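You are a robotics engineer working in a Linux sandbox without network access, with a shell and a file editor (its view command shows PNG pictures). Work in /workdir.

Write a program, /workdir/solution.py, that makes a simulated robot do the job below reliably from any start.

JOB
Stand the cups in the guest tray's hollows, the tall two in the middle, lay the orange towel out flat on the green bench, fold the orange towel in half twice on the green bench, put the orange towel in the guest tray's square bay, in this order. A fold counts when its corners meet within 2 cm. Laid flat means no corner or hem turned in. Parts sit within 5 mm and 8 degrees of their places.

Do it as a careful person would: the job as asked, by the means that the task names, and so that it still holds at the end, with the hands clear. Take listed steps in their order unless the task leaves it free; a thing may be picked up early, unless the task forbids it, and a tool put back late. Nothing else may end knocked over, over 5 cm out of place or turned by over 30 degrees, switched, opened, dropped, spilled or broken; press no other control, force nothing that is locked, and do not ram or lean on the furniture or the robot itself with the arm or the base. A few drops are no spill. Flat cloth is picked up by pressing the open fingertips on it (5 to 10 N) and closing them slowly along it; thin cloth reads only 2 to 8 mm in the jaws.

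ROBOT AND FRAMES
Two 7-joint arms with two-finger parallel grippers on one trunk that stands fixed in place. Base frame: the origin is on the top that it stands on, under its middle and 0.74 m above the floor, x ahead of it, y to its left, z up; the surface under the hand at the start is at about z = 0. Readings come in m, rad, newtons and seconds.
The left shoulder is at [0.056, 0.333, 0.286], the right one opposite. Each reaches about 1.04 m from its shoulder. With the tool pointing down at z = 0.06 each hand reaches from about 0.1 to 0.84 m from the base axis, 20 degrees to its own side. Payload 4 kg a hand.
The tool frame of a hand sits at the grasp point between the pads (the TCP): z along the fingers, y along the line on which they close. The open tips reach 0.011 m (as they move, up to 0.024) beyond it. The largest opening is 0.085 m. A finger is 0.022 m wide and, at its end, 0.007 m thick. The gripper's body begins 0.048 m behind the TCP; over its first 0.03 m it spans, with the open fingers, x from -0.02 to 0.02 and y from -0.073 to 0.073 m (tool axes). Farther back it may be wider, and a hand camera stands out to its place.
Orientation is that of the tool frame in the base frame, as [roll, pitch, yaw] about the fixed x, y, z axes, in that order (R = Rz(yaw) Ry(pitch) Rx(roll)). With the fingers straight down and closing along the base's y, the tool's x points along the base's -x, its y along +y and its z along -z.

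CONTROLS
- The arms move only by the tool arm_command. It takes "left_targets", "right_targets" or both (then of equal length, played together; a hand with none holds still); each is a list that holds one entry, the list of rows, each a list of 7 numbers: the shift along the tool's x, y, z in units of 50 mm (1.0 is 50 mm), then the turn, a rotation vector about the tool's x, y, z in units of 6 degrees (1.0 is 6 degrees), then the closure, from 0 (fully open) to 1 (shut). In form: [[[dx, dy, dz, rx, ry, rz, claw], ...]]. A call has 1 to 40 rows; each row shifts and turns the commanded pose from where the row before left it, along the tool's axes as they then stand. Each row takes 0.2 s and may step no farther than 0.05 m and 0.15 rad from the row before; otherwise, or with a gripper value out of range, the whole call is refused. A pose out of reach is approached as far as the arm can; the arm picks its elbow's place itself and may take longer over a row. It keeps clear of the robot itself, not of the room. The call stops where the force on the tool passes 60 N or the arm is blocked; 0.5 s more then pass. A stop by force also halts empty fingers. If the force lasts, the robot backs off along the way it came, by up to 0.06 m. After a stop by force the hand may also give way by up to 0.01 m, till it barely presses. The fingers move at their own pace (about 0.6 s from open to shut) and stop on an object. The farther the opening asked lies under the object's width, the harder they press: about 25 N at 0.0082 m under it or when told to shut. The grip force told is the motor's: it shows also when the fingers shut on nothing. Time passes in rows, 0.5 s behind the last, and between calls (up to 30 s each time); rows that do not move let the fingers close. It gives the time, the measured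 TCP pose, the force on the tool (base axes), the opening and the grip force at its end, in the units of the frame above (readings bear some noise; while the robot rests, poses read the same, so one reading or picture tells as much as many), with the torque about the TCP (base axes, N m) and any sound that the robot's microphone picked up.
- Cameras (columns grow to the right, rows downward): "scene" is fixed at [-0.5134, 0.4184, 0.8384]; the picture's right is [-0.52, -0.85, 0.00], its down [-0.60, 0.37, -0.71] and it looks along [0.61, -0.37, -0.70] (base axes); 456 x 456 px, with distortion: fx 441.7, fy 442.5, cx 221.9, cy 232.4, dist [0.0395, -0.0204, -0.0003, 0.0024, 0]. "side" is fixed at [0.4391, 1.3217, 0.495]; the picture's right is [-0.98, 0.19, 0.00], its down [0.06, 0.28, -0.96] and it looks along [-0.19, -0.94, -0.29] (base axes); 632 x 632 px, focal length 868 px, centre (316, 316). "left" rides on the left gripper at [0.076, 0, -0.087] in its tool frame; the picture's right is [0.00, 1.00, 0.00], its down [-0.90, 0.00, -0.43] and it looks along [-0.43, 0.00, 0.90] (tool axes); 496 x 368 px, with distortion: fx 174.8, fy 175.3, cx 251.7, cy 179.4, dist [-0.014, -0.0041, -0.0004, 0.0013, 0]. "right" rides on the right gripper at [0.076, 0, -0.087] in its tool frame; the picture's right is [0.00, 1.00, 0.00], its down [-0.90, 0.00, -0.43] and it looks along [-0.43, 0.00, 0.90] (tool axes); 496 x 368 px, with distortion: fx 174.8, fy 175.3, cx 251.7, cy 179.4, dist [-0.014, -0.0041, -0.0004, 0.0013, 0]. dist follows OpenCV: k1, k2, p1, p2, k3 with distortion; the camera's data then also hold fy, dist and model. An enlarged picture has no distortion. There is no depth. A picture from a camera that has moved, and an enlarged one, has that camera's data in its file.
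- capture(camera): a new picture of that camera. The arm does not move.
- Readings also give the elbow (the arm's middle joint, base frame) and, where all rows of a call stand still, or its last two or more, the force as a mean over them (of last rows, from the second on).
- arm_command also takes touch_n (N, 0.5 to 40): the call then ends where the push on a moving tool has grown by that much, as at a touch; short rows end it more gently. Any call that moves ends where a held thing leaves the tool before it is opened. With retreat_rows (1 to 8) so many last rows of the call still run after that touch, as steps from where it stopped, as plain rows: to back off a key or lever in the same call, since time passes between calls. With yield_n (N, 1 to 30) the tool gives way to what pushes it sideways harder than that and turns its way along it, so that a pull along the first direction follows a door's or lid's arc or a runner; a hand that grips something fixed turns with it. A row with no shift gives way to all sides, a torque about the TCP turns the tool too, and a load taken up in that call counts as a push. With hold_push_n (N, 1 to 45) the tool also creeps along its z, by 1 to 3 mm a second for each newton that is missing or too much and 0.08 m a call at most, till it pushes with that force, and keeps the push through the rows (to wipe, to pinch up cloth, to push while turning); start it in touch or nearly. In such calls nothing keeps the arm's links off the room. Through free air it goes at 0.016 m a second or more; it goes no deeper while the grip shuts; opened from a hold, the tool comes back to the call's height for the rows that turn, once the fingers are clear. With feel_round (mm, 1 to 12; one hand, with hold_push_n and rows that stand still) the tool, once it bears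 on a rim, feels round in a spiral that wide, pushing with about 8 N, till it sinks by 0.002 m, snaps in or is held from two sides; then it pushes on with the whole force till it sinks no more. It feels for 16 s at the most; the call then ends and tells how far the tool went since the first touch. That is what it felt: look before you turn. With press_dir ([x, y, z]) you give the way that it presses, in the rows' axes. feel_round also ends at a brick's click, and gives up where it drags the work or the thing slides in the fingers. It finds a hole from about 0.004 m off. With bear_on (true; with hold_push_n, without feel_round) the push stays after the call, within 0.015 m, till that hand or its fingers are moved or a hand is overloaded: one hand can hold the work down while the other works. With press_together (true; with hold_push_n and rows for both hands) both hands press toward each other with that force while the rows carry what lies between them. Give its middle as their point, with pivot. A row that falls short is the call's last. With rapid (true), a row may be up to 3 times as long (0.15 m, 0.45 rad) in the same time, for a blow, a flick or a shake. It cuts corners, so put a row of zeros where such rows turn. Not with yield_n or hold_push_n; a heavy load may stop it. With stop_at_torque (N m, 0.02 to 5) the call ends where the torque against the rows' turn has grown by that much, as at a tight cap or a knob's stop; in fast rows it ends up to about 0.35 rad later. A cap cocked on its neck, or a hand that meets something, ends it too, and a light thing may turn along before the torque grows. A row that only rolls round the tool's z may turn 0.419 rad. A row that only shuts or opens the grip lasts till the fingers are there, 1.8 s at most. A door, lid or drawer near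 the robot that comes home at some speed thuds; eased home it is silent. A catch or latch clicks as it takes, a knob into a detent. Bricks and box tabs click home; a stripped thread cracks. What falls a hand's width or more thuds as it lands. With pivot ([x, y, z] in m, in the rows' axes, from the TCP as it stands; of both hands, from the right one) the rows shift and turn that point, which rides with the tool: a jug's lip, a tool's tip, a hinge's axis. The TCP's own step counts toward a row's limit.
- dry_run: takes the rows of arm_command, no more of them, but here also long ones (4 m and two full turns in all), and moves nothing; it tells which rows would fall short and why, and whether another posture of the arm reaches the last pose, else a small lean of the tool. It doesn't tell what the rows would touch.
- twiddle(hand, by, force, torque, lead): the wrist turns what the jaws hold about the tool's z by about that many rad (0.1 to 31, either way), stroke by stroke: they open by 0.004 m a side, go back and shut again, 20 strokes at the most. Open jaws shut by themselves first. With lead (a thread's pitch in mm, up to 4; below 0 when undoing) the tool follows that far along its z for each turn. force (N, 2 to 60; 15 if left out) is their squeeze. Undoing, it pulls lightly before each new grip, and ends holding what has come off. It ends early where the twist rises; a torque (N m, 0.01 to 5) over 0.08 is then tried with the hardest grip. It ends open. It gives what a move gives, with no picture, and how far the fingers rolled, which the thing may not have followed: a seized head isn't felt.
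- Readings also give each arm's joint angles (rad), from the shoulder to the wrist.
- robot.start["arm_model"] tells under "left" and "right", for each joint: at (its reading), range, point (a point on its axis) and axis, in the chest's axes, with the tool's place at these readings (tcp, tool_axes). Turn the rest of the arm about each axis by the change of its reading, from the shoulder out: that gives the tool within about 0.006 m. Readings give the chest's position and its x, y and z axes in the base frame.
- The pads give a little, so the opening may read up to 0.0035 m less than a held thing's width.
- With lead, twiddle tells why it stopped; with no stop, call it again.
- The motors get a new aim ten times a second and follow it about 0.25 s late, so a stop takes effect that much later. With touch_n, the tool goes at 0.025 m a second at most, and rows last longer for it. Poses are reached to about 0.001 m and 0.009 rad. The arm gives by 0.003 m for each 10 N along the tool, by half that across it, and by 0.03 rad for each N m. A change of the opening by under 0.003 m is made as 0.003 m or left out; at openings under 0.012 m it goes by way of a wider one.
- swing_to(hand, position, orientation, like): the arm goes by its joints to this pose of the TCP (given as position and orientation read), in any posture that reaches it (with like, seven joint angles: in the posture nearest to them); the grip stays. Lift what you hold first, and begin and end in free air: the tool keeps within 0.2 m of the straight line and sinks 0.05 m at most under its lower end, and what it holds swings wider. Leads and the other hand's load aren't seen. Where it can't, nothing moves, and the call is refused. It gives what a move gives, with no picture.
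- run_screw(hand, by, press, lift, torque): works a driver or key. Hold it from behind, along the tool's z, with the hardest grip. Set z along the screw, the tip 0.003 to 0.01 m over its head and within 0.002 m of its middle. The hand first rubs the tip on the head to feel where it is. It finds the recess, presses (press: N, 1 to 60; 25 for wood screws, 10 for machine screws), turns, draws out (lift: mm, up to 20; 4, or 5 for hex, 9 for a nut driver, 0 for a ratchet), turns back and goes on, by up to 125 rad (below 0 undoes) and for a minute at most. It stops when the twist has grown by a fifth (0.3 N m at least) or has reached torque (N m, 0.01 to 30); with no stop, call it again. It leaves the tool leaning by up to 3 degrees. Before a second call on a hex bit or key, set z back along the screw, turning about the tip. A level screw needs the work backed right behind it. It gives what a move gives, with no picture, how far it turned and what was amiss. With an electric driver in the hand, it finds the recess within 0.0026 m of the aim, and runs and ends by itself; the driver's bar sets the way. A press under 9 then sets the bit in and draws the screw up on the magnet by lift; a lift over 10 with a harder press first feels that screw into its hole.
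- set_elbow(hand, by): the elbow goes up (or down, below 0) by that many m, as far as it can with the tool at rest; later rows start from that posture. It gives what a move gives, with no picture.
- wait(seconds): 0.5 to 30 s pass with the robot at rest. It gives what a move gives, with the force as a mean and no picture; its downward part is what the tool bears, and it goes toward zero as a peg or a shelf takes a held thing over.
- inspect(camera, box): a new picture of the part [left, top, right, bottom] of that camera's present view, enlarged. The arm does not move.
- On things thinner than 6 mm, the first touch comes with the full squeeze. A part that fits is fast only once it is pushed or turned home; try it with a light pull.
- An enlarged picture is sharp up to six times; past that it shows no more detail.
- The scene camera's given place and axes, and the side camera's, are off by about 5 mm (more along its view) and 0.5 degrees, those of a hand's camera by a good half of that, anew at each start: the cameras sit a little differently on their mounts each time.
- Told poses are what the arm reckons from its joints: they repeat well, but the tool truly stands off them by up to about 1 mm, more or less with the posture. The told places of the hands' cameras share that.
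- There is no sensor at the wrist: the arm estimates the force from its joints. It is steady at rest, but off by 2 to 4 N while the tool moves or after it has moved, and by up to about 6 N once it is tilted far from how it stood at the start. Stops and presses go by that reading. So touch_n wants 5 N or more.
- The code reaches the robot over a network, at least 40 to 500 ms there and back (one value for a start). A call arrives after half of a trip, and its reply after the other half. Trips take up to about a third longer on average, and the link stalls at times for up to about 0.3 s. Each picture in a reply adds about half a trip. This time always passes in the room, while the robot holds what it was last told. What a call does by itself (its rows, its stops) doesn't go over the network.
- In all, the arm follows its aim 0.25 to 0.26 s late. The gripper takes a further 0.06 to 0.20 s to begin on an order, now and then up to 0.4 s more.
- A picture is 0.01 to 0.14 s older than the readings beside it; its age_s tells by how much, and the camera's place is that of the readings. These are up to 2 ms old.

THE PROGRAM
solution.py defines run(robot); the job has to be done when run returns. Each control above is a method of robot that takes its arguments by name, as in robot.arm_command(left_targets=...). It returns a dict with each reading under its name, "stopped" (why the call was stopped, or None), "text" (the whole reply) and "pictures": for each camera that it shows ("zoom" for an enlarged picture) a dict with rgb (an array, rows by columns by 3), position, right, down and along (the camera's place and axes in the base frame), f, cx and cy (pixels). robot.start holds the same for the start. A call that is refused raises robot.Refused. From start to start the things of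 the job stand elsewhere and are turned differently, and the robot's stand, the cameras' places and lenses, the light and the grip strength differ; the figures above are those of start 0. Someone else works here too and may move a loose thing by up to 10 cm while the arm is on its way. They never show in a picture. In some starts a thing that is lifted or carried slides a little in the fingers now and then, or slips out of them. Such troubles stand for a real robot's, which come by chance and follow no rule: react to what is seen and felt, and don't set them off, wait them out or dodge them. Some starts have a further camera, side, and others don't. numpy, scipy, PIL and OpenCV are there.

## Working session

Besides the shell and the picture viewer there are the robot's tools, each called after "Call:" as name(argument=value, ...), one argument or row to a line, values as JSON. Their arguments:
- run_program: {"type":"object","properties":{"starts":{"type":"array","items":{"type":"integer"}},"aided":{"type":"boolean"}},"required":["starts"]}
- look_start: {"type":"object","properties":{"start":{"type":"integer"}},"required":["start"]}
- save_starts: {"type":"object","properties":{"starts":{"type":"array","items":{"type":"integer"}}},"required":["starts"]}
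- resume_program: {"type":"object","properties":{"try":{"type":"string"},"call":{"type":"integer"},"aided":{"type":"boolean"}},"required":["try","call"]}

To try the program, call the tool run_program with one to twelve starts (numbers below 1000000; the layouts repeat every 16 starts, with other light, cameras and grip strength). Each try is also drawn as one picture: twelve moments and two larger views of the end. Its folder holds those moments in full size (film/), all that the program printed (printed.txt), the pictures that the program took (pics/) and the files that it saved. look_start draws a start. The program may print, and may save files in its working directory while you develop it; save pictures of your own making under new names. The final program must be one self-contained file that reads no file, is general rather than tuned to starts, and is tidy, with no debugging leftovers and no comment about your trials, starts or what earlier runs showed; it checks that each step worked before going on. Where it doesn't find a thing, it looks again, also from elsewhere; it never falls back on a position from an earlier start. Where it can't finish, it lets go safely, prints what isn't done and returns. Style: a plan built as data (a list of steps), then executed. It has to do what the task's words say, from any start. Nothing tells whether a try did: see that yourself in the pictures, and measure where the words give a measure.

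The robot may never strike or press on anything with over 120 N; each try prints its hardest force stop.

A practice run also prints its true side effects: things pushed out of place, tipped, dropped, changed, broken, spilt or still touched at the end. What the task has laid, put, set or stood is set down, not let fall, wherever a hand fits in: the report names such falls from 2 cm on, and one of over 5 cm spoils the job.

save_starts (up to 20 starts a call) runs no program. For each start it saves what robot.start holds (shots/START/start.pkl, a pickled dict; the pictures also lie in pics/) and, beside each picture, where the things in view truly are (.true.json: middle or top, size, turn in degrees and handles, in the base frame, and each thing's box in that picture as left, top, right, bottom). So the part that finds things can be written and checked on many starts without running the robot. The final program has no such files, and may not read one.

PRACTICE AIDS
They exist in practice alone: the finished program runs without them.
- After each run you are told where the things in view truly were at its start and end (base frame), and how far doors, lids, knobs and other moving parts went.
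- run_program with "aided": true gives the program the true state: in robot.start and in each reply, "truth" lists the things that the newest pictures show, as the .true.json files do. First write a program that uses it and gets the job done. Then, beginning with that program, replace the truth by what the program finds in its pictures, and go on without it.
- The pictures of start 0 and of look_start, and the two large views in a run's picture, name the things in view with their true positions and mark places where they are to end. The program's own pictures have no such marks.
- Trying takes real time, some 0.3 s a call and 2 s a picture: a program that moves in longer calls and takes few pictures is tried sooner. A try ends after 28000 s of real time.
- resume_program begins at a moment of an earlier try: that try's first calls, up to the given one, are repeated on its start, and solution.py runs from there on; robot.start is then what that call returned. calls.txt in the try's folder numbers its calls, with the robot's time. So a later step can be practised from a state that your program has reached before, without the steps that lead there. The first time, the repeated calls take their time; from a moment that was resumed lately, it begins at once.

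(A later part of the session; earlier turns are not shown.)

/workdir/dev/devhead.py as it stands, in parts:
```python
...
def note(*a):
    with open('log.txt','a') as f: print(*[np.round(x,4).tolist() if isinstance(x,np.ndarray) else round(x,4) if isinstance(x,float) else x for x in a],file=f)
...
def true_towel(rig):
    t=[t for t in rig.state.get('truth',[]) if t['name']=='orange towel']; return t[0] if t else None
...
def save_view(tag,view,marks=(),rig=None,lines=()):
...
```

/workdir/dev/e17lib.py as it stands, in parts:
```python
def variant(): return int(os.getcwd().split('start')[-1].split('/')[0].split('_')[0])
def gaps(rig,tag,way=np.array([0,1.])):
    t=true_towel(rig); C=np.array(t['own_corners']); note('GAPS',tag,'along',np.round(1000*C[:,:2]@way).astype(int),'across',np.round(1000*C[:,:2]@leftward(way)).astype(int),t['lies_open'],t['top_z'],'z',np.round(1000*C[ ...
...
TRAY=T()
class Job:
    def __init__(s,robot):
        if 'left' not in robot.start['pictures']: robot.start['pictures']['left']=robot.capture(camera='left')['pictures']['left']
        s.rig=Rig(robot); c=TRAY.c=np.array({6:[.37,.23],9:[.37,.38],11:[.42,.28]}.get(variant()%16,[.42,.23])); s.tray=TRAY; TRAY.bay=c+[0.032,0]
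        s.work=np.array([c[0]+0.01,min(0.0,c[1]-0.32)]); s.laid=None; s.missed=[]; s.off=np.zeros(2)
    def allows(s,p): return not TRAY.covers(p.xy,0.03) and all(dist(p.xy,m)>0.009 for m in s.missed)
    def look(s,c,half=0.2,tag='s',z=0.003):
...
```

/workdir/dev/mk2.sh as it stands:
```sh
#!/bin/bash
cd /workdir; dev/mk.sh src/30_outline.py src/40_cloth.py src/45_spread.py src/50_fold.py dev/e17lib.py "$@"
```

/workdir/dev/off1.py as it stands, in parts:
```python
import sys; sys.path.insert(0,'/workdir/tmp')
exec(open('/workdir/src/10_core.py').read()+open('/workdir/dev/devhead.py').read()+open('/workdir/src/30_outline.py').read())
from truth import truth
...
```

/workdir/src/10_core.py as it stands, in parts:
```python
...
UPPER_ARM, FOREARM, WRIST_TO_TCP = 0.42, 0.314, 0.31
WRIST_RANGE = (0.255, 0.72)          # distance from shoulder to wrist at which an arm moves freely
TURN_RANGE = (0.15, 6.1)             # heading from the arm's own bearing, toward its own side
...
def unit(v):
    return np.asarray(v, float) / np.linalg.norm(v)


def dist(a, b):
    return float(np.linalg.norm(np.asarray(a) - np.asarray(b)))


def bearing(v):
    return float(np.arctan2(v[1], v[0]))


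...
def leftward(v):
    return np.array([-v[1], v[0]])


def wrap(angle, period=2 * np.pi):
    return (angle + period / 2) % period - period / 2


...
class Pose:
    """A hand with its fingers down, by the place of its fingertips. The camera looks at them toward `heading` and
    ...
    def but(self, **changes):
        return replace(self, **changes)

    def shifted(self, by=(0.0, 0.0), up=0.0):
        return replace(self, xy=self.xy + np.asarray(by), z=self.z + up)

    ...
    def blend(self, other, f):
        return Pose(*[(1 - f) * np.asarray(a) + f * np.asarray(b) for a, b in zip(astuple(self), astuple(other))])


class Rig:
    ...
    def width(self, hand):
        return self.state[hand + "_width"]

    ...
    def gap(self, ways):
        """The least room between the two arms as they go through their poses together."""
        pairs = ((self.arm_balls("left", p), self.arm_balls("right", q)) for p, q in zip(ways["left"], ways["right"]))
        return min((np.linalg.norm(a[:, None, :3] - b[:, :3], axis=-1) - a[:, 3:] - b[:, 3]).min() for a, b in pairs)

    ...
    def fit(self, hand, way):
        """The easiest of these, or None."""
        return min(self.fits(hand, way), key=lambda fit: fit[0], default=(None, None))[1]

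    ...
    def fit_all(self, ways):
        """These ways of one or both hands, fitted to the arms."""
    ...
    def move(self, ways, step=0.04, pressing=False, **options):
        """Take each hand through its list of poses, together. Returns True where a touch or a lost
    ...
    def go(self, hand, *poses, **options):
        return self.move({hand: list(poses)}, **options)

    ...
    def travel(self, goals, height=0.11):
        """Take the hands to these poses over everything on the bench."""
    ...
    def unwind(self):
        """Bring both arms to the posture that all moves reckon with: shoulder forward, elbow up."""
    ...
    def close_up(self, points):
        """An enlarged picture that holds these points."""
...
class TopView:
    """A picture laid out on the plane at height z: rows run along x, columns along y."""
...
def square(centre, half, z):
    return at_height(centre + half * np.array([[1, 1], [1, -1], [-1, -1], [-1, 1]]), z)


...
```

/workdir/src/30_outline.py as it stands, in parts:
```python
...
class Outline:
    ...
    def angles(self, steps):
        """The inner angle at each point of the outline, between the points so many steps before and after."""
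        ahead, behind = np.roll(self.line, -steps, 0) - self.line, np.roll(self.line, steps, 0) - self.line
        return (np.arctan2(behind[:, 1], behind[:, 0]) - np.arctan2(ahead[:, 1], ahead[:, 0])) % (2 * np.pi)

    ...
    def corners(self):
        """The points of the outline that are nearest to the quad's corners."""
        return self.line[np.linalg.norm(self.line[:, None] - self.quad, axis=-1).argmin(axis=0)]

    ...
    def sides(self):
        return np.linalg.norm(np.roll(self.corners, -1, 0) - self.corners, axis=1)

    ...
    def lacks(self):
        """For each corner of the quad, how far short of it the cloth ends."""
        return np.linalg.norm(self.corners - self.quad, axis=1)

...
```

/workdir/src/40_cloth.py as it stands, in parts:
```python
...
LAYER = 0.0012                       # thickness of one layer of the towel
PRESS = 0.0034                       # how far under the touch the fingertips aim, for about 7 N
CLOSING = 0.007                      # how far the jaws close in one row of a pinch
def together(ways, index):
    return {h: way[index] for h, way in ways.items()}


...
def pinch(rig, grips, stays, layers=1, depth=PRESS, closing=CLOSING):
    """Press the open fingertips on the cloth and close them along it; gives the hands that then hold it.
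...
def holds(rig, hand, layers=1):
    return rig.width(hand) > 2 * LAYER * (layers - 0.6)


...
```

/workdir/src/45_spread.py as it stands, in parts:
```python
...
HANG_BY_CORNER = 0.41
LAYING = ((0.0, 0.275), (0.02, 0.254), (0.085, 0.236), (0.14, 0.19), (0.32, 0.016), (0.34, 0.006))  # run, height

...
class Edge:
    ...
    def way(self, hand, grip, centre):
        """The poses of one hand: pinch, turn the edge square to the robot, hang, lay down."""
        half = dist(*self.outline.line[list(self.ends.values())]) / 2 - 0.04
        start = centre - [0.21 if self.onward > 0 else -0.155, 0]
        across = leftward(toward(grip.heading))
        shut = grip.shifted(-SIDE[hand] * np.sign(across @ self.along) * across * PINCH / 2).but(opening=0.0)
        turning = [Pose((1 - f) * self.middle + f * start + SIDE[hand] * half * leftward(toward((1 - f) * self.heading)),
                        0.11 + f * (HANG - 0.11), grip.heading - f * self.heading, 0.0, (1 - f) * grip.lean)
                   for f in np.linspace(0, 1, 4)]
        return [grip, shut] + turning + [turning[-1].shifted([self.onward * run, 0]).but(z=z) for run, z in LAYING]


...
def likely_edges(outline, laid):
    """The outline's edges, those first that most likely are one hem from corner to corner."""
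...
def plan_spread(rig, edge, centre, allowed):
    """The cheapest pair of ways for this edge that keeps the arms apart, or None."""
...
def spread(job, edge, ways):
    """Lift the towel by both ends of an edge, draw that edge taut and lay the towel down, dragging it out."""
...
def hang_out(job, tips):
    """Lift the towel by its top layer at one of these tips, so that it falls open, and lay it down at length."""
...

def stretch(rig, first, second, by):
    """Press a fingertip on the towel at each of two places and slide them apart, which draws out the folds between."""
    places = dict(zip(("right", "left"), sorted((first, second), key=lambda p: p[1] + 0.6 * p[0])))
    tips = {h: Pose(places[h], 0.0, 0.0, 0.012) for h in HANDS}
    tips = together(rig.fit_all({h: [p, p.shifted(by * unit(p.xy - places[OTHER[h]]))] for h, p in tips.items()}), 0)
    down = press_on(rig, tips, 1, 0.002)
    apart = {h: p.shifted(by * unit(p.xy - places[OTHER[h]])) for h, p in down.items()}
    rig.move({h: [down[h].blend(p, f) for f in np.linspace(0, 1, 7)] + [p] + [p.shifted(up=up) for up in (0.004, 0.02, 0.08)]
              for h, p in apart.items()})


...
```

View /workdir/tmp/m.png

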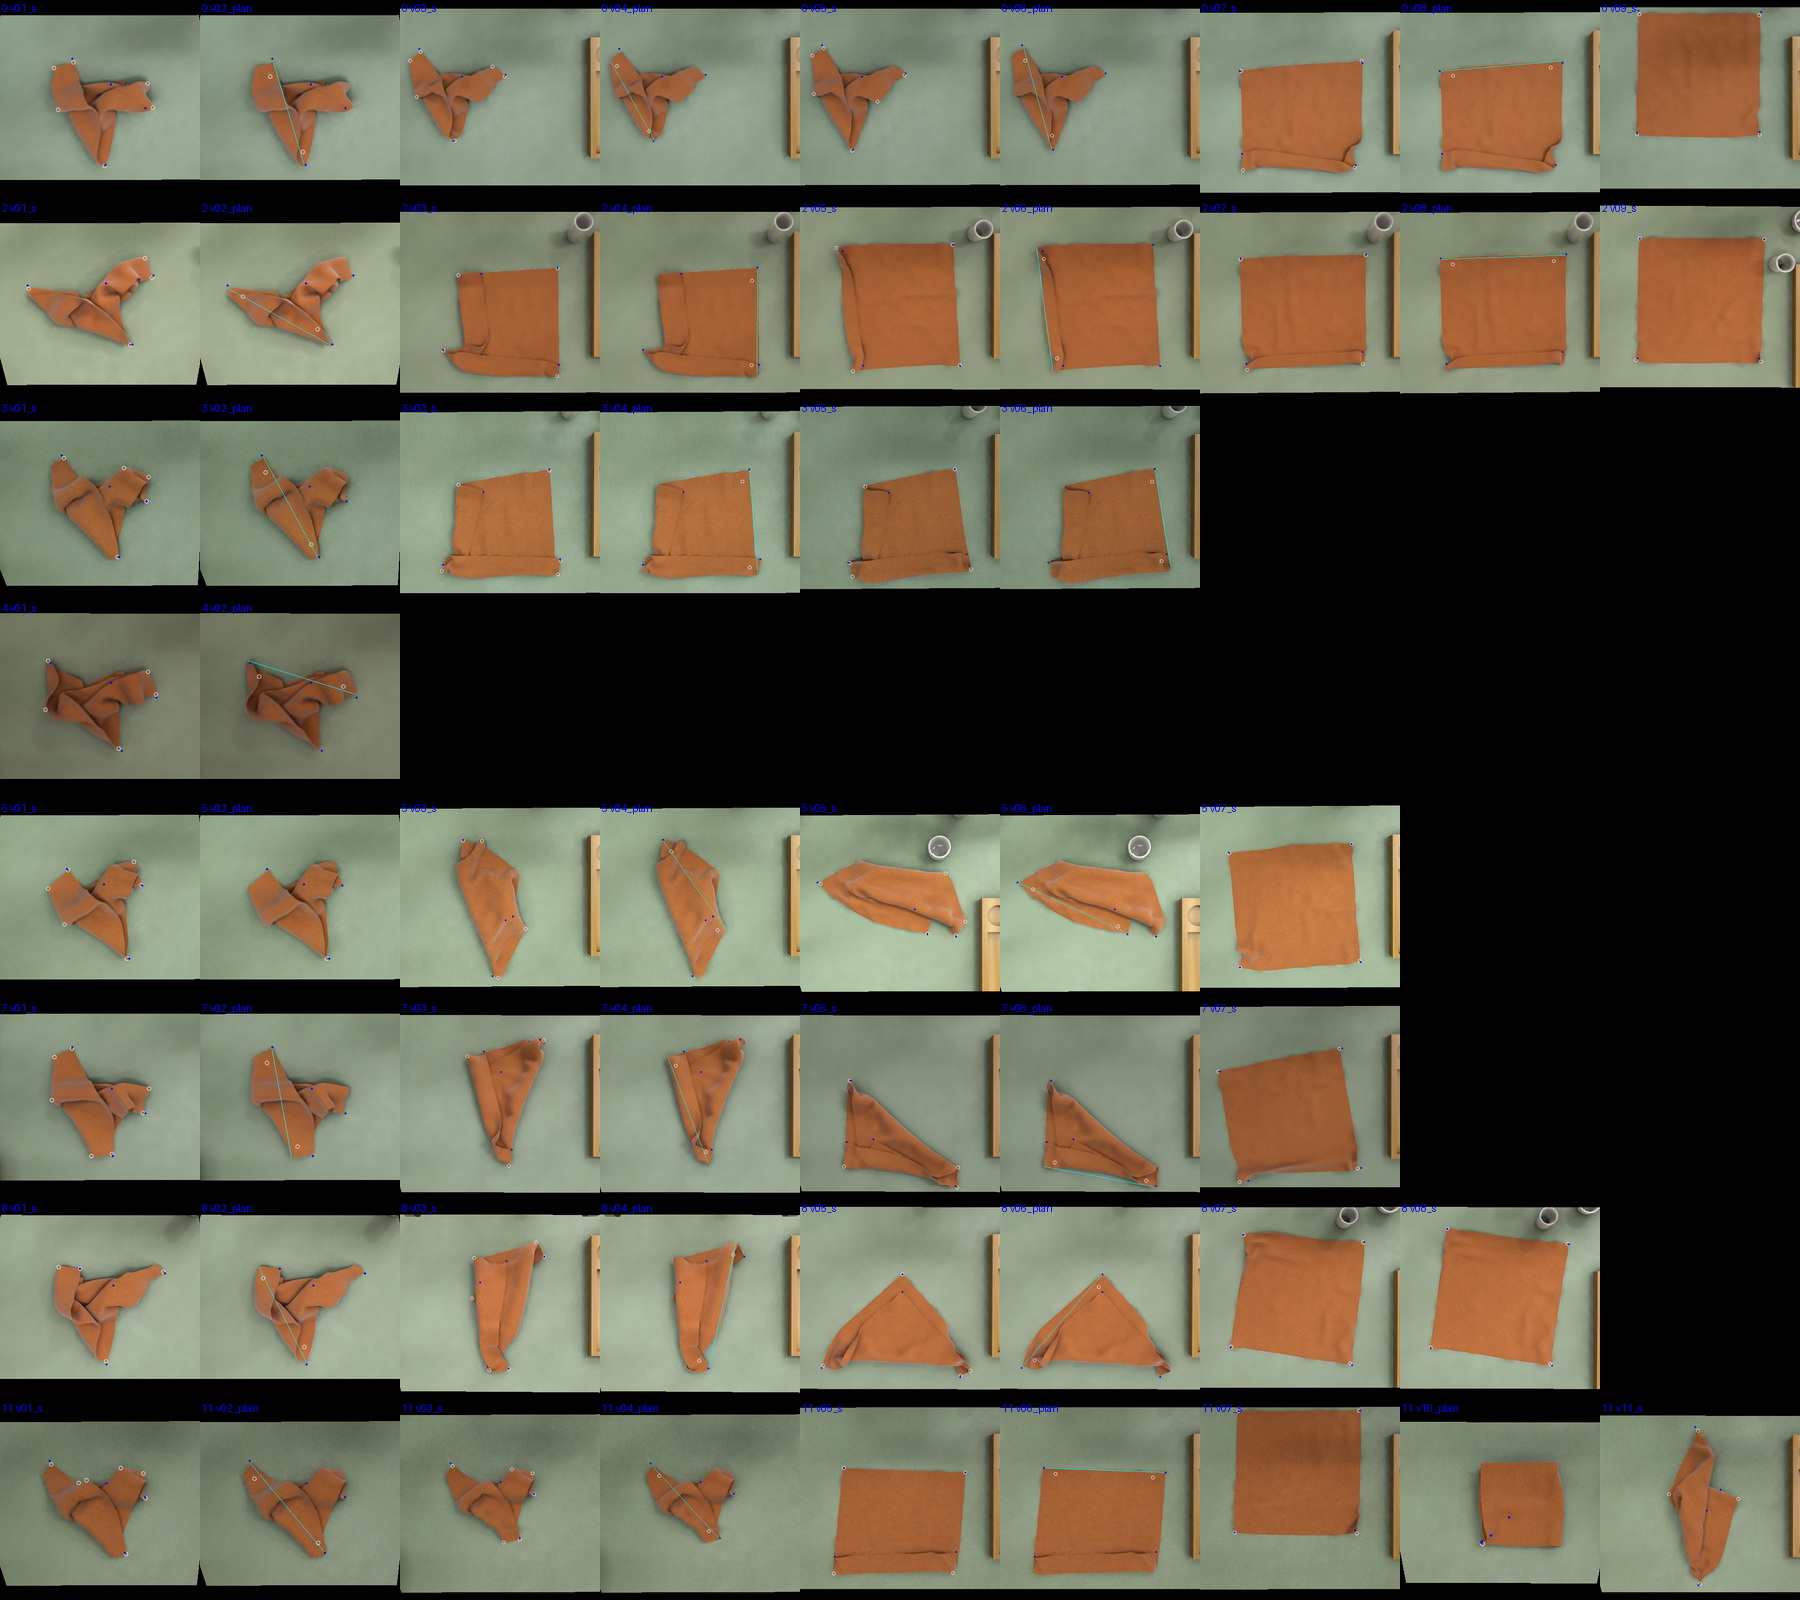

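```bash
cd /workdir && cp src/50_fold.py dev/fold_midline.py && cat > src/50_fold.py <<'E'

# ---------------------------------------------------------------- folding the towel

AHEAD, LEFT = np.eye(2)
BITE = 0.036                         # how far inside a hem the finger that pins the cloth comes down
CLEAR = 0.014                        # how far outside it the finger that sweeps it up does
ARC = 0.057                          # how high a hem rises over the ends of its way


def from_side(quad, way):
    """The quad's corners, starting with those of the side that faces this way."""
    return np.roll(quad, -np.argmax((quad + np.roll(quad, -1, 0)) @ way), 0)


def hem_grip(point, inward, layers):
    """Open jaws astride a hem, one finger on the cloth and the other, a little lower, on the bench."""
    opening = BITE + CLEAR
    return Pose(point + inward * (BITE - opening / 2), 0.0, bearing(inward) + np.pi / 2, opening, roll=-layers * 0.001 / opening)


def let_go(rig, hands, opening=0.03):
    apart = {h: rig.pose[h].but(opening=opening) for h in hands}
    rig.move({h: [rig.pose[h].blend(p, 0.5), p, p, p.but(z=0.05), p.but(z=0.09)] for h, p in apart.items()})


def stroke(rig, poses, way, z):
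    """Stroke with shut fingers over these places toward `way`, which lays down a hem that stands up."""
    rig.move({h: [p.shifted(way * run).but(z=height, opening=0.0) for run, height in (
        (-0.035, 0.08), (-0.035, 0.03), (-0.035, z + 0.003), (0.04, z), (0.04, 0.08))] for h, p in poses.items()}, step=0.015)


def fold_over(rig, quad, way, shares, layers, short=0.010):
    """Turn the side of the towel that faces away from `way` over onto the opposite one, like a page.
    Each hand takes it at its share of that side's length."""
    a, b, c, d = from_side(quad, -way)
    inward, outward = leftward(unit(b - a)), leftward(unit(c - d))
    ways = {}
    for h, share in shares.items():
        grip = hem_grip(a + share * (b - a), inward, layers)
        start = grip.shifted(inward * grip.opening / 2).but(z=0.02, opening=0.0)
        end = Pose((c + d) / 2 + (share - 0.5) * dist(a, b) * unit(c - d) - outward * (BITE + short), 0.012 + 0.002 * layers,
                   grip.heading + wrap(bearing(outward) - bearing(inward)), 0.0)
        ways[h] = [grip] + [start.blend(end, (1 - np.cos(t)) / 2).shifted(up=ARC * np.sin(t)) for t in np.linspace(0, np.pi, 17)[1:]]
    ways = rig.fit_all(ways)
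    holding = pinch(rig, together(ways, 0), {h: inward for h in ways}, layers)
    if len(holding) < len(ways):
        rig.move({h: [rig.pose[h].but(z=0.01)] for h in ways})
        return let_go(rig, ways)
    rig.move({h: poses[1:] for h, poses in ways.items()}, step=0.02)
    gaps(rig, 'laid', way)  # DEV
    let_go(rig, ways)
    gaps(rig, 'opened', way)  # DEV
    stroke(rig, together(ways, -1), outward, 0.003 + 0.003 * layers)


def carry_to_bay(job, release=0):
    """Take the packet by its fold and draw it over the tray's rim into the bay."""
    rig = job.rig
    a, b, _, _ = from_side(job.towel.quad, LEFT)
    inward = leftward(unit(b - a))
    grip = hem_grip((a + b) / 2, inward, 4)
    lifted = grip.shifted(inward * grip.opening / 2 + 0.02 * LEFT).but(z=0.045, opening=0.0, roll=0.0)
    end = Pose(job.tray.bay + LEFT * (0.069 - 0.6 * BITE), 0.021, 0.0, 0.0)
    way = rig.fit_all({"left": [grip, lifted] + [end.shifted(-LEFT * run).but(z=z) for run, z in (
        (0.2, 0.055), (0.08, 0.05), (0.02, 0.027), (0, 0.021))]})["left"]
    pinch(rig, {"left": way[0]}, {"left": inward}, 4)
    gaps(rig, 'pinched', LEFT)  # DEV
    rig.go("left", *way[1:], step=0.02)
    gaps(rig, 'laid', LEFT)  # DEV
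    let_go(rig, ["left"], 0.036)
    gaps(rig, 'opened', LEFT)  # DEV
E
python3 - <<'E'
import re
p='/workdir/src/45_spread.py'; s=open(p).read()
s=s.replace("LAYING = ((0.0, 0.275), (0.02, 0.254), (0.085, 0.236), (0.14, 0.19), (0.32, 0.016), (0.34, 0.006))","LAYING = ((0.0, 0.275), (0.025, 0.245), (0.07, 0.205), (0.27, 0.016), (0.29, 0.006))")
s=s.replace("start = centre - [0.21 if self.onward > 0 else -0.155, 0]","start = centre - [0.165 * self.onward, 0]")
s=s[:s.index("\n\ndef stretch(rig")]
open(p,'w').write(s)
p='/workdir/src/10_core.py'; s=open(p).read()
s=s.replace("WRIST_RANGE = (0.255, 0.72) ","WRIST_RANGE = (0.272, 0.715)")
open(p,'w').write(s)
p='/workdir/src/40_cloth.py'; s=open(p).read()
s=s.replace("PRESS = 0.0034                       # how far under the touch the fingertips aim, for about 7 N","PRESS = 0.003                        # how far under the touch the fingertips aim, for about 6 N")
s=s.replace("return rig.width(hand) > 2 * LAYER * (layers - 0.6)","return rig.width(hand) > LAYER * (layers - 0.6)")
open(p,'w').write(s)
p='/workdir/dev/e17lib.py'; s=open(p).read()
s=s.replace("s.work=np.array([c[0]+0.01,min(0.0,c[1]-0.32)])","s.work=np.array([min(0.43,c[0]+0.04),min(0.0,c[1]-0.31)])")
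open(p,'w').write(s)
p='/workdir/dev/sum9.py'; s=open(p).read()
s=s.replace("(\\S+) (\\S+)',l)\n        if m:","(\\S+) (\\S+)',l)\n        if m:")
open(p,'w').write(s)
E
cat > dev/e19.py <<'E'
def flatten(job,N=9,corner=None):
    best=0; idle=0; rig=job.rig; hems=0
    for k in range(N+1):
        o=job.towel
        if o.lacks.max()<0.009 and o.area>0.0715 and o.sides.min()>(0.262 if hems<2 else 0.255): return True
        if k==N: return False
        idle=0 if o.area>best+0.003 else idle+1; best=max(best,o.area)
        ways=None
        if corner is None and (idle<3 or job.missed):
            for edge in likely_edges(o,job.laid):
                ways=plan_spread(rig,edge,job.work,job.allows)
                if ways: break
        if ways:
            G=together(ways,0); note('EDGE',edge.clean,rig.gap(ways),G); save_view('plan',o.view,[p.xy for p in G.values()],rig,[[o.line[i] for i in edge.ends.values()]])
            spread(job,edge,ways); hems+=edge.clean
        else:
            tips=sorted(o.tips(),key=(lambda i:o.angles(14)[i]) if corner is None else lambda i:dist(o.line[i],corner)); note('HANGOUT'); save_view('plan',o.view,[o.line[tips[0]]],rig)
            hang_out(job,tips); best=0
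            if not job.missed: corner=None
        job.look(job.work)
def shift(job):
    o=job.towel; o.__dict__['quad']=o.quad+job.off
def main(robot):
    job=Job(robot); rig=job.rig; K=variant(); rig.unwind(); job.look(np.array(true_towel(rig)['centre'][:2]),0.16)
    if not flatten(job): return
    C=np.array(true_towel(rig)['own_corners'])[:,:2]; job.off=C.mean(0)-job.towel.corners.mean(0); note('OFF',job.off); shift(job)
    f=[0.11,0.17,0.23][K%3]; note('VAR',f); centre=job.towel.centre
    fold_over(rig,job.towel.quad,AHEAD,{'left':f,'right':1-f},1); job.look(centre+[0.04,0],0.18,'fold1'); gaps(rig,'1',AHEAD); shift(job)
    fold_over(rig,job.towel.quad,-LEFT,{'left':0.4},2); job.look(centre+[0.068,-0.068],0.14,'fold2',0.006); gaps(rig,'2',LEFT); note('LACK',job.towel.lacks)
    shift(job); carry_to_bay(job); gaps(rig,'bay',LEFT); bay=TRAY.bay; note('BAY',np.array(true_towel(rig)['centre'][:2])-bay)
    rig.travel({'left':rig.fit('left',[Pose(bay,0.25,0.7)])[0]}); save_view('bay',TopView(rig.close_up(square(bay,0.14,0)),bay,0.16,0.008),(),rig)
E
dev/mk2.sh dev/e19.py; cat dev/fake.py dev/fk2.py
```

```text
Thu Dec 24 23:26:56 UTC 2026
"""A kinematics-free stand-in for the robot, to catch plain bugs before a run."""
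import pickle,numpy as np,sys,os,json
from scipy.spatial.transform import Rotation as R
class Refused(Exception): pass
class Fake:
    Refused=Refused
    def __init__(s,k,views=()):
        s.start=pickle.load(open(f'/workdir/shots/{k}/start.pkl','rb')); s.st={k:v for k,v in s.start.items() if k!='pictures'}; s.views=list(views); s.t=0
    def reply(s,**k): return {**s.st,'stopped':None,'text':'','t':round(s.t,1),'pictures':{},**k}
    def arm_command(s,left_targets=None,right_targets=None,**o):
        if left_targets and right_targets: assert len(left_targets[0])==len(right_targets[0])
        for h,T in(('left',left_targets),('right',right_targets)):
            if not T: continue
            assert 1<=len(T[0])<=40
            p=np.array(s.st[h+'_position']); A=R.from_euler('xyz',s.st[h+'_orientation'])
            for n,r in enumerate(T[0]):
                if o.get('touch_n') and n>4: break
                assert np.linalg.norm(r[:3])<=1.0 and np.linalg.norm(r[3:6])*np.radians(6)<=0.15,(r,)
                p=p+A.apply(np.array(r[:3])*0.05); y0=A.as_euler('ZYX')[0]; A=A*R.from_rotvec(np.radians(6)*np.array(r[3:6]))
            s.st[h+'_position']=p.tolist(); s.st[h+'_orientation']=A.as_euler('xyz').tolist(); s.st[h+'_width']=max(0.085*(1-r[6]),0.009); q=list(s.st[h+'_joint angles']); q[4]=0
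            sd=1 if h=='left' else -1; hd=np.arctan2(*(-A.as_matrix()[1::-1,0])); q[6]=np.pi-(sd*(hd-np.arctan2(p[1]-0.33*sd,p[0]-0.06)))%(2*np.pi); s.st[h+'_joint angles']=q
        s.t+=0.2*len((left_targets or right_targets)[0])+0.5
        return s.reply(stopped='touch' if o.get('touch_n') else None)
    def set_elbow(s,**k): return s.reply()
    def wait(s,**k): return s.reply()
    def swing_to(s,hand,position,orientation,like): s.st[hand+'_position']=position; s.st[hand+'_orientation']=orientation; s.st[hand+'_joint angles']=like; return s.reply()
    def capture(s,camera): return s.reply(pictures={camera:s.start['pictures'][camera]})
    def inspect(s,camera,box):
        d=pickle.load(open(s.views.pop(0),'rb'))
        if d.get('truth'): s.st['truth']=[d['truth']]
        return s.reply(pictures={'zoom':d})
import sys,os,time; sys.path[:0]=['/workdir','/workdir/dev']
import solution,fake,glob,pickle
os.makedirs('/workdir/tmp/fk_start5',exist_ok=True); os.chdir('/workdir/tmp/fk_start5'); open('log.txt','w')
R='/workdir/runs/018_start8/'; s=sorted(glob.glob(R+'v*_s.pkl')); f=[glob.glob(R+f'v*{t}.pkl')[0] for t in('fold1','fold2','bay')]
v=s+[f[0]]*3+[f[1]]+sorted(glob.glob('/workdir/runs/018_start0/v*_s.pkl'))[2:4]+s[-1:]+[f[0]]*3+f[1:]
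r=fake.Fake(5,v); r.start['truth']=r.st['truth']=[pickle.load(open(v[0],'rb'))['truth']]; t=time.time()
solution.run(r); os.system("grep -v '^  t\\|^TOWEL\\|^GAPS\\|^HELD\\|^AREA' log.txt | cut -c1-400"); print(time.time()-t)
```

```bash
cd /workdir && python3 dev/fk2.py 2>&1 | tail -12 | cut -c1-300
```

```text
EDGE False 0.011 {'left': Pose(xy=array([ 0.44495289, -0.17727964]), z=0.0, heading=np.float64(1.5113197045463758), opening=0.035, lean=np.float64(0.0), roll=-0.0), 'right': Pose(xy=array([ 0.31420191, -0.25476118]), z=0.0, heading=np.float64(-5.295464378231509), opening=0.035, lean=np.float64(0.052
SPAN 0.1615
EDGE False 0.0224 {'left': Pose(xy=array([0.56310592, 0.0187275 ]), z=0.0, heading=np.float64(1.6614283313816014), opening=0.035, lean=np.float64(0.12), roll=-0.0), 'right': Pose(xy=array([0.36807697, 0.00564079]), z=0.0, heading=np.float64(-1.4801643222081917), opening=0.035, lean=np.float64(0.0), 
SPAN 0.1899
EDGE True 0.0628 {'left': Pose(xy=array([0.5532129 , 0.02095357]), z=0.0, heading=0.02841694019154528, opening=0.035, lean=np.float64(0.0), roll=0.0), 'right': Pose(xy=array([ 0.55940213, -0.19678839]), z=0.0, heading=0.02841694019154528, opening=0.035, lean=np.float64(0.0), roll=0.0)}
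OFF [-0.0001, 0.0007]
VAR 0.23
LACK [0.0007, 0.006, 0.0051, 0.0026]
BAY [-0.03, -0.321]
0.9572179317474365
```

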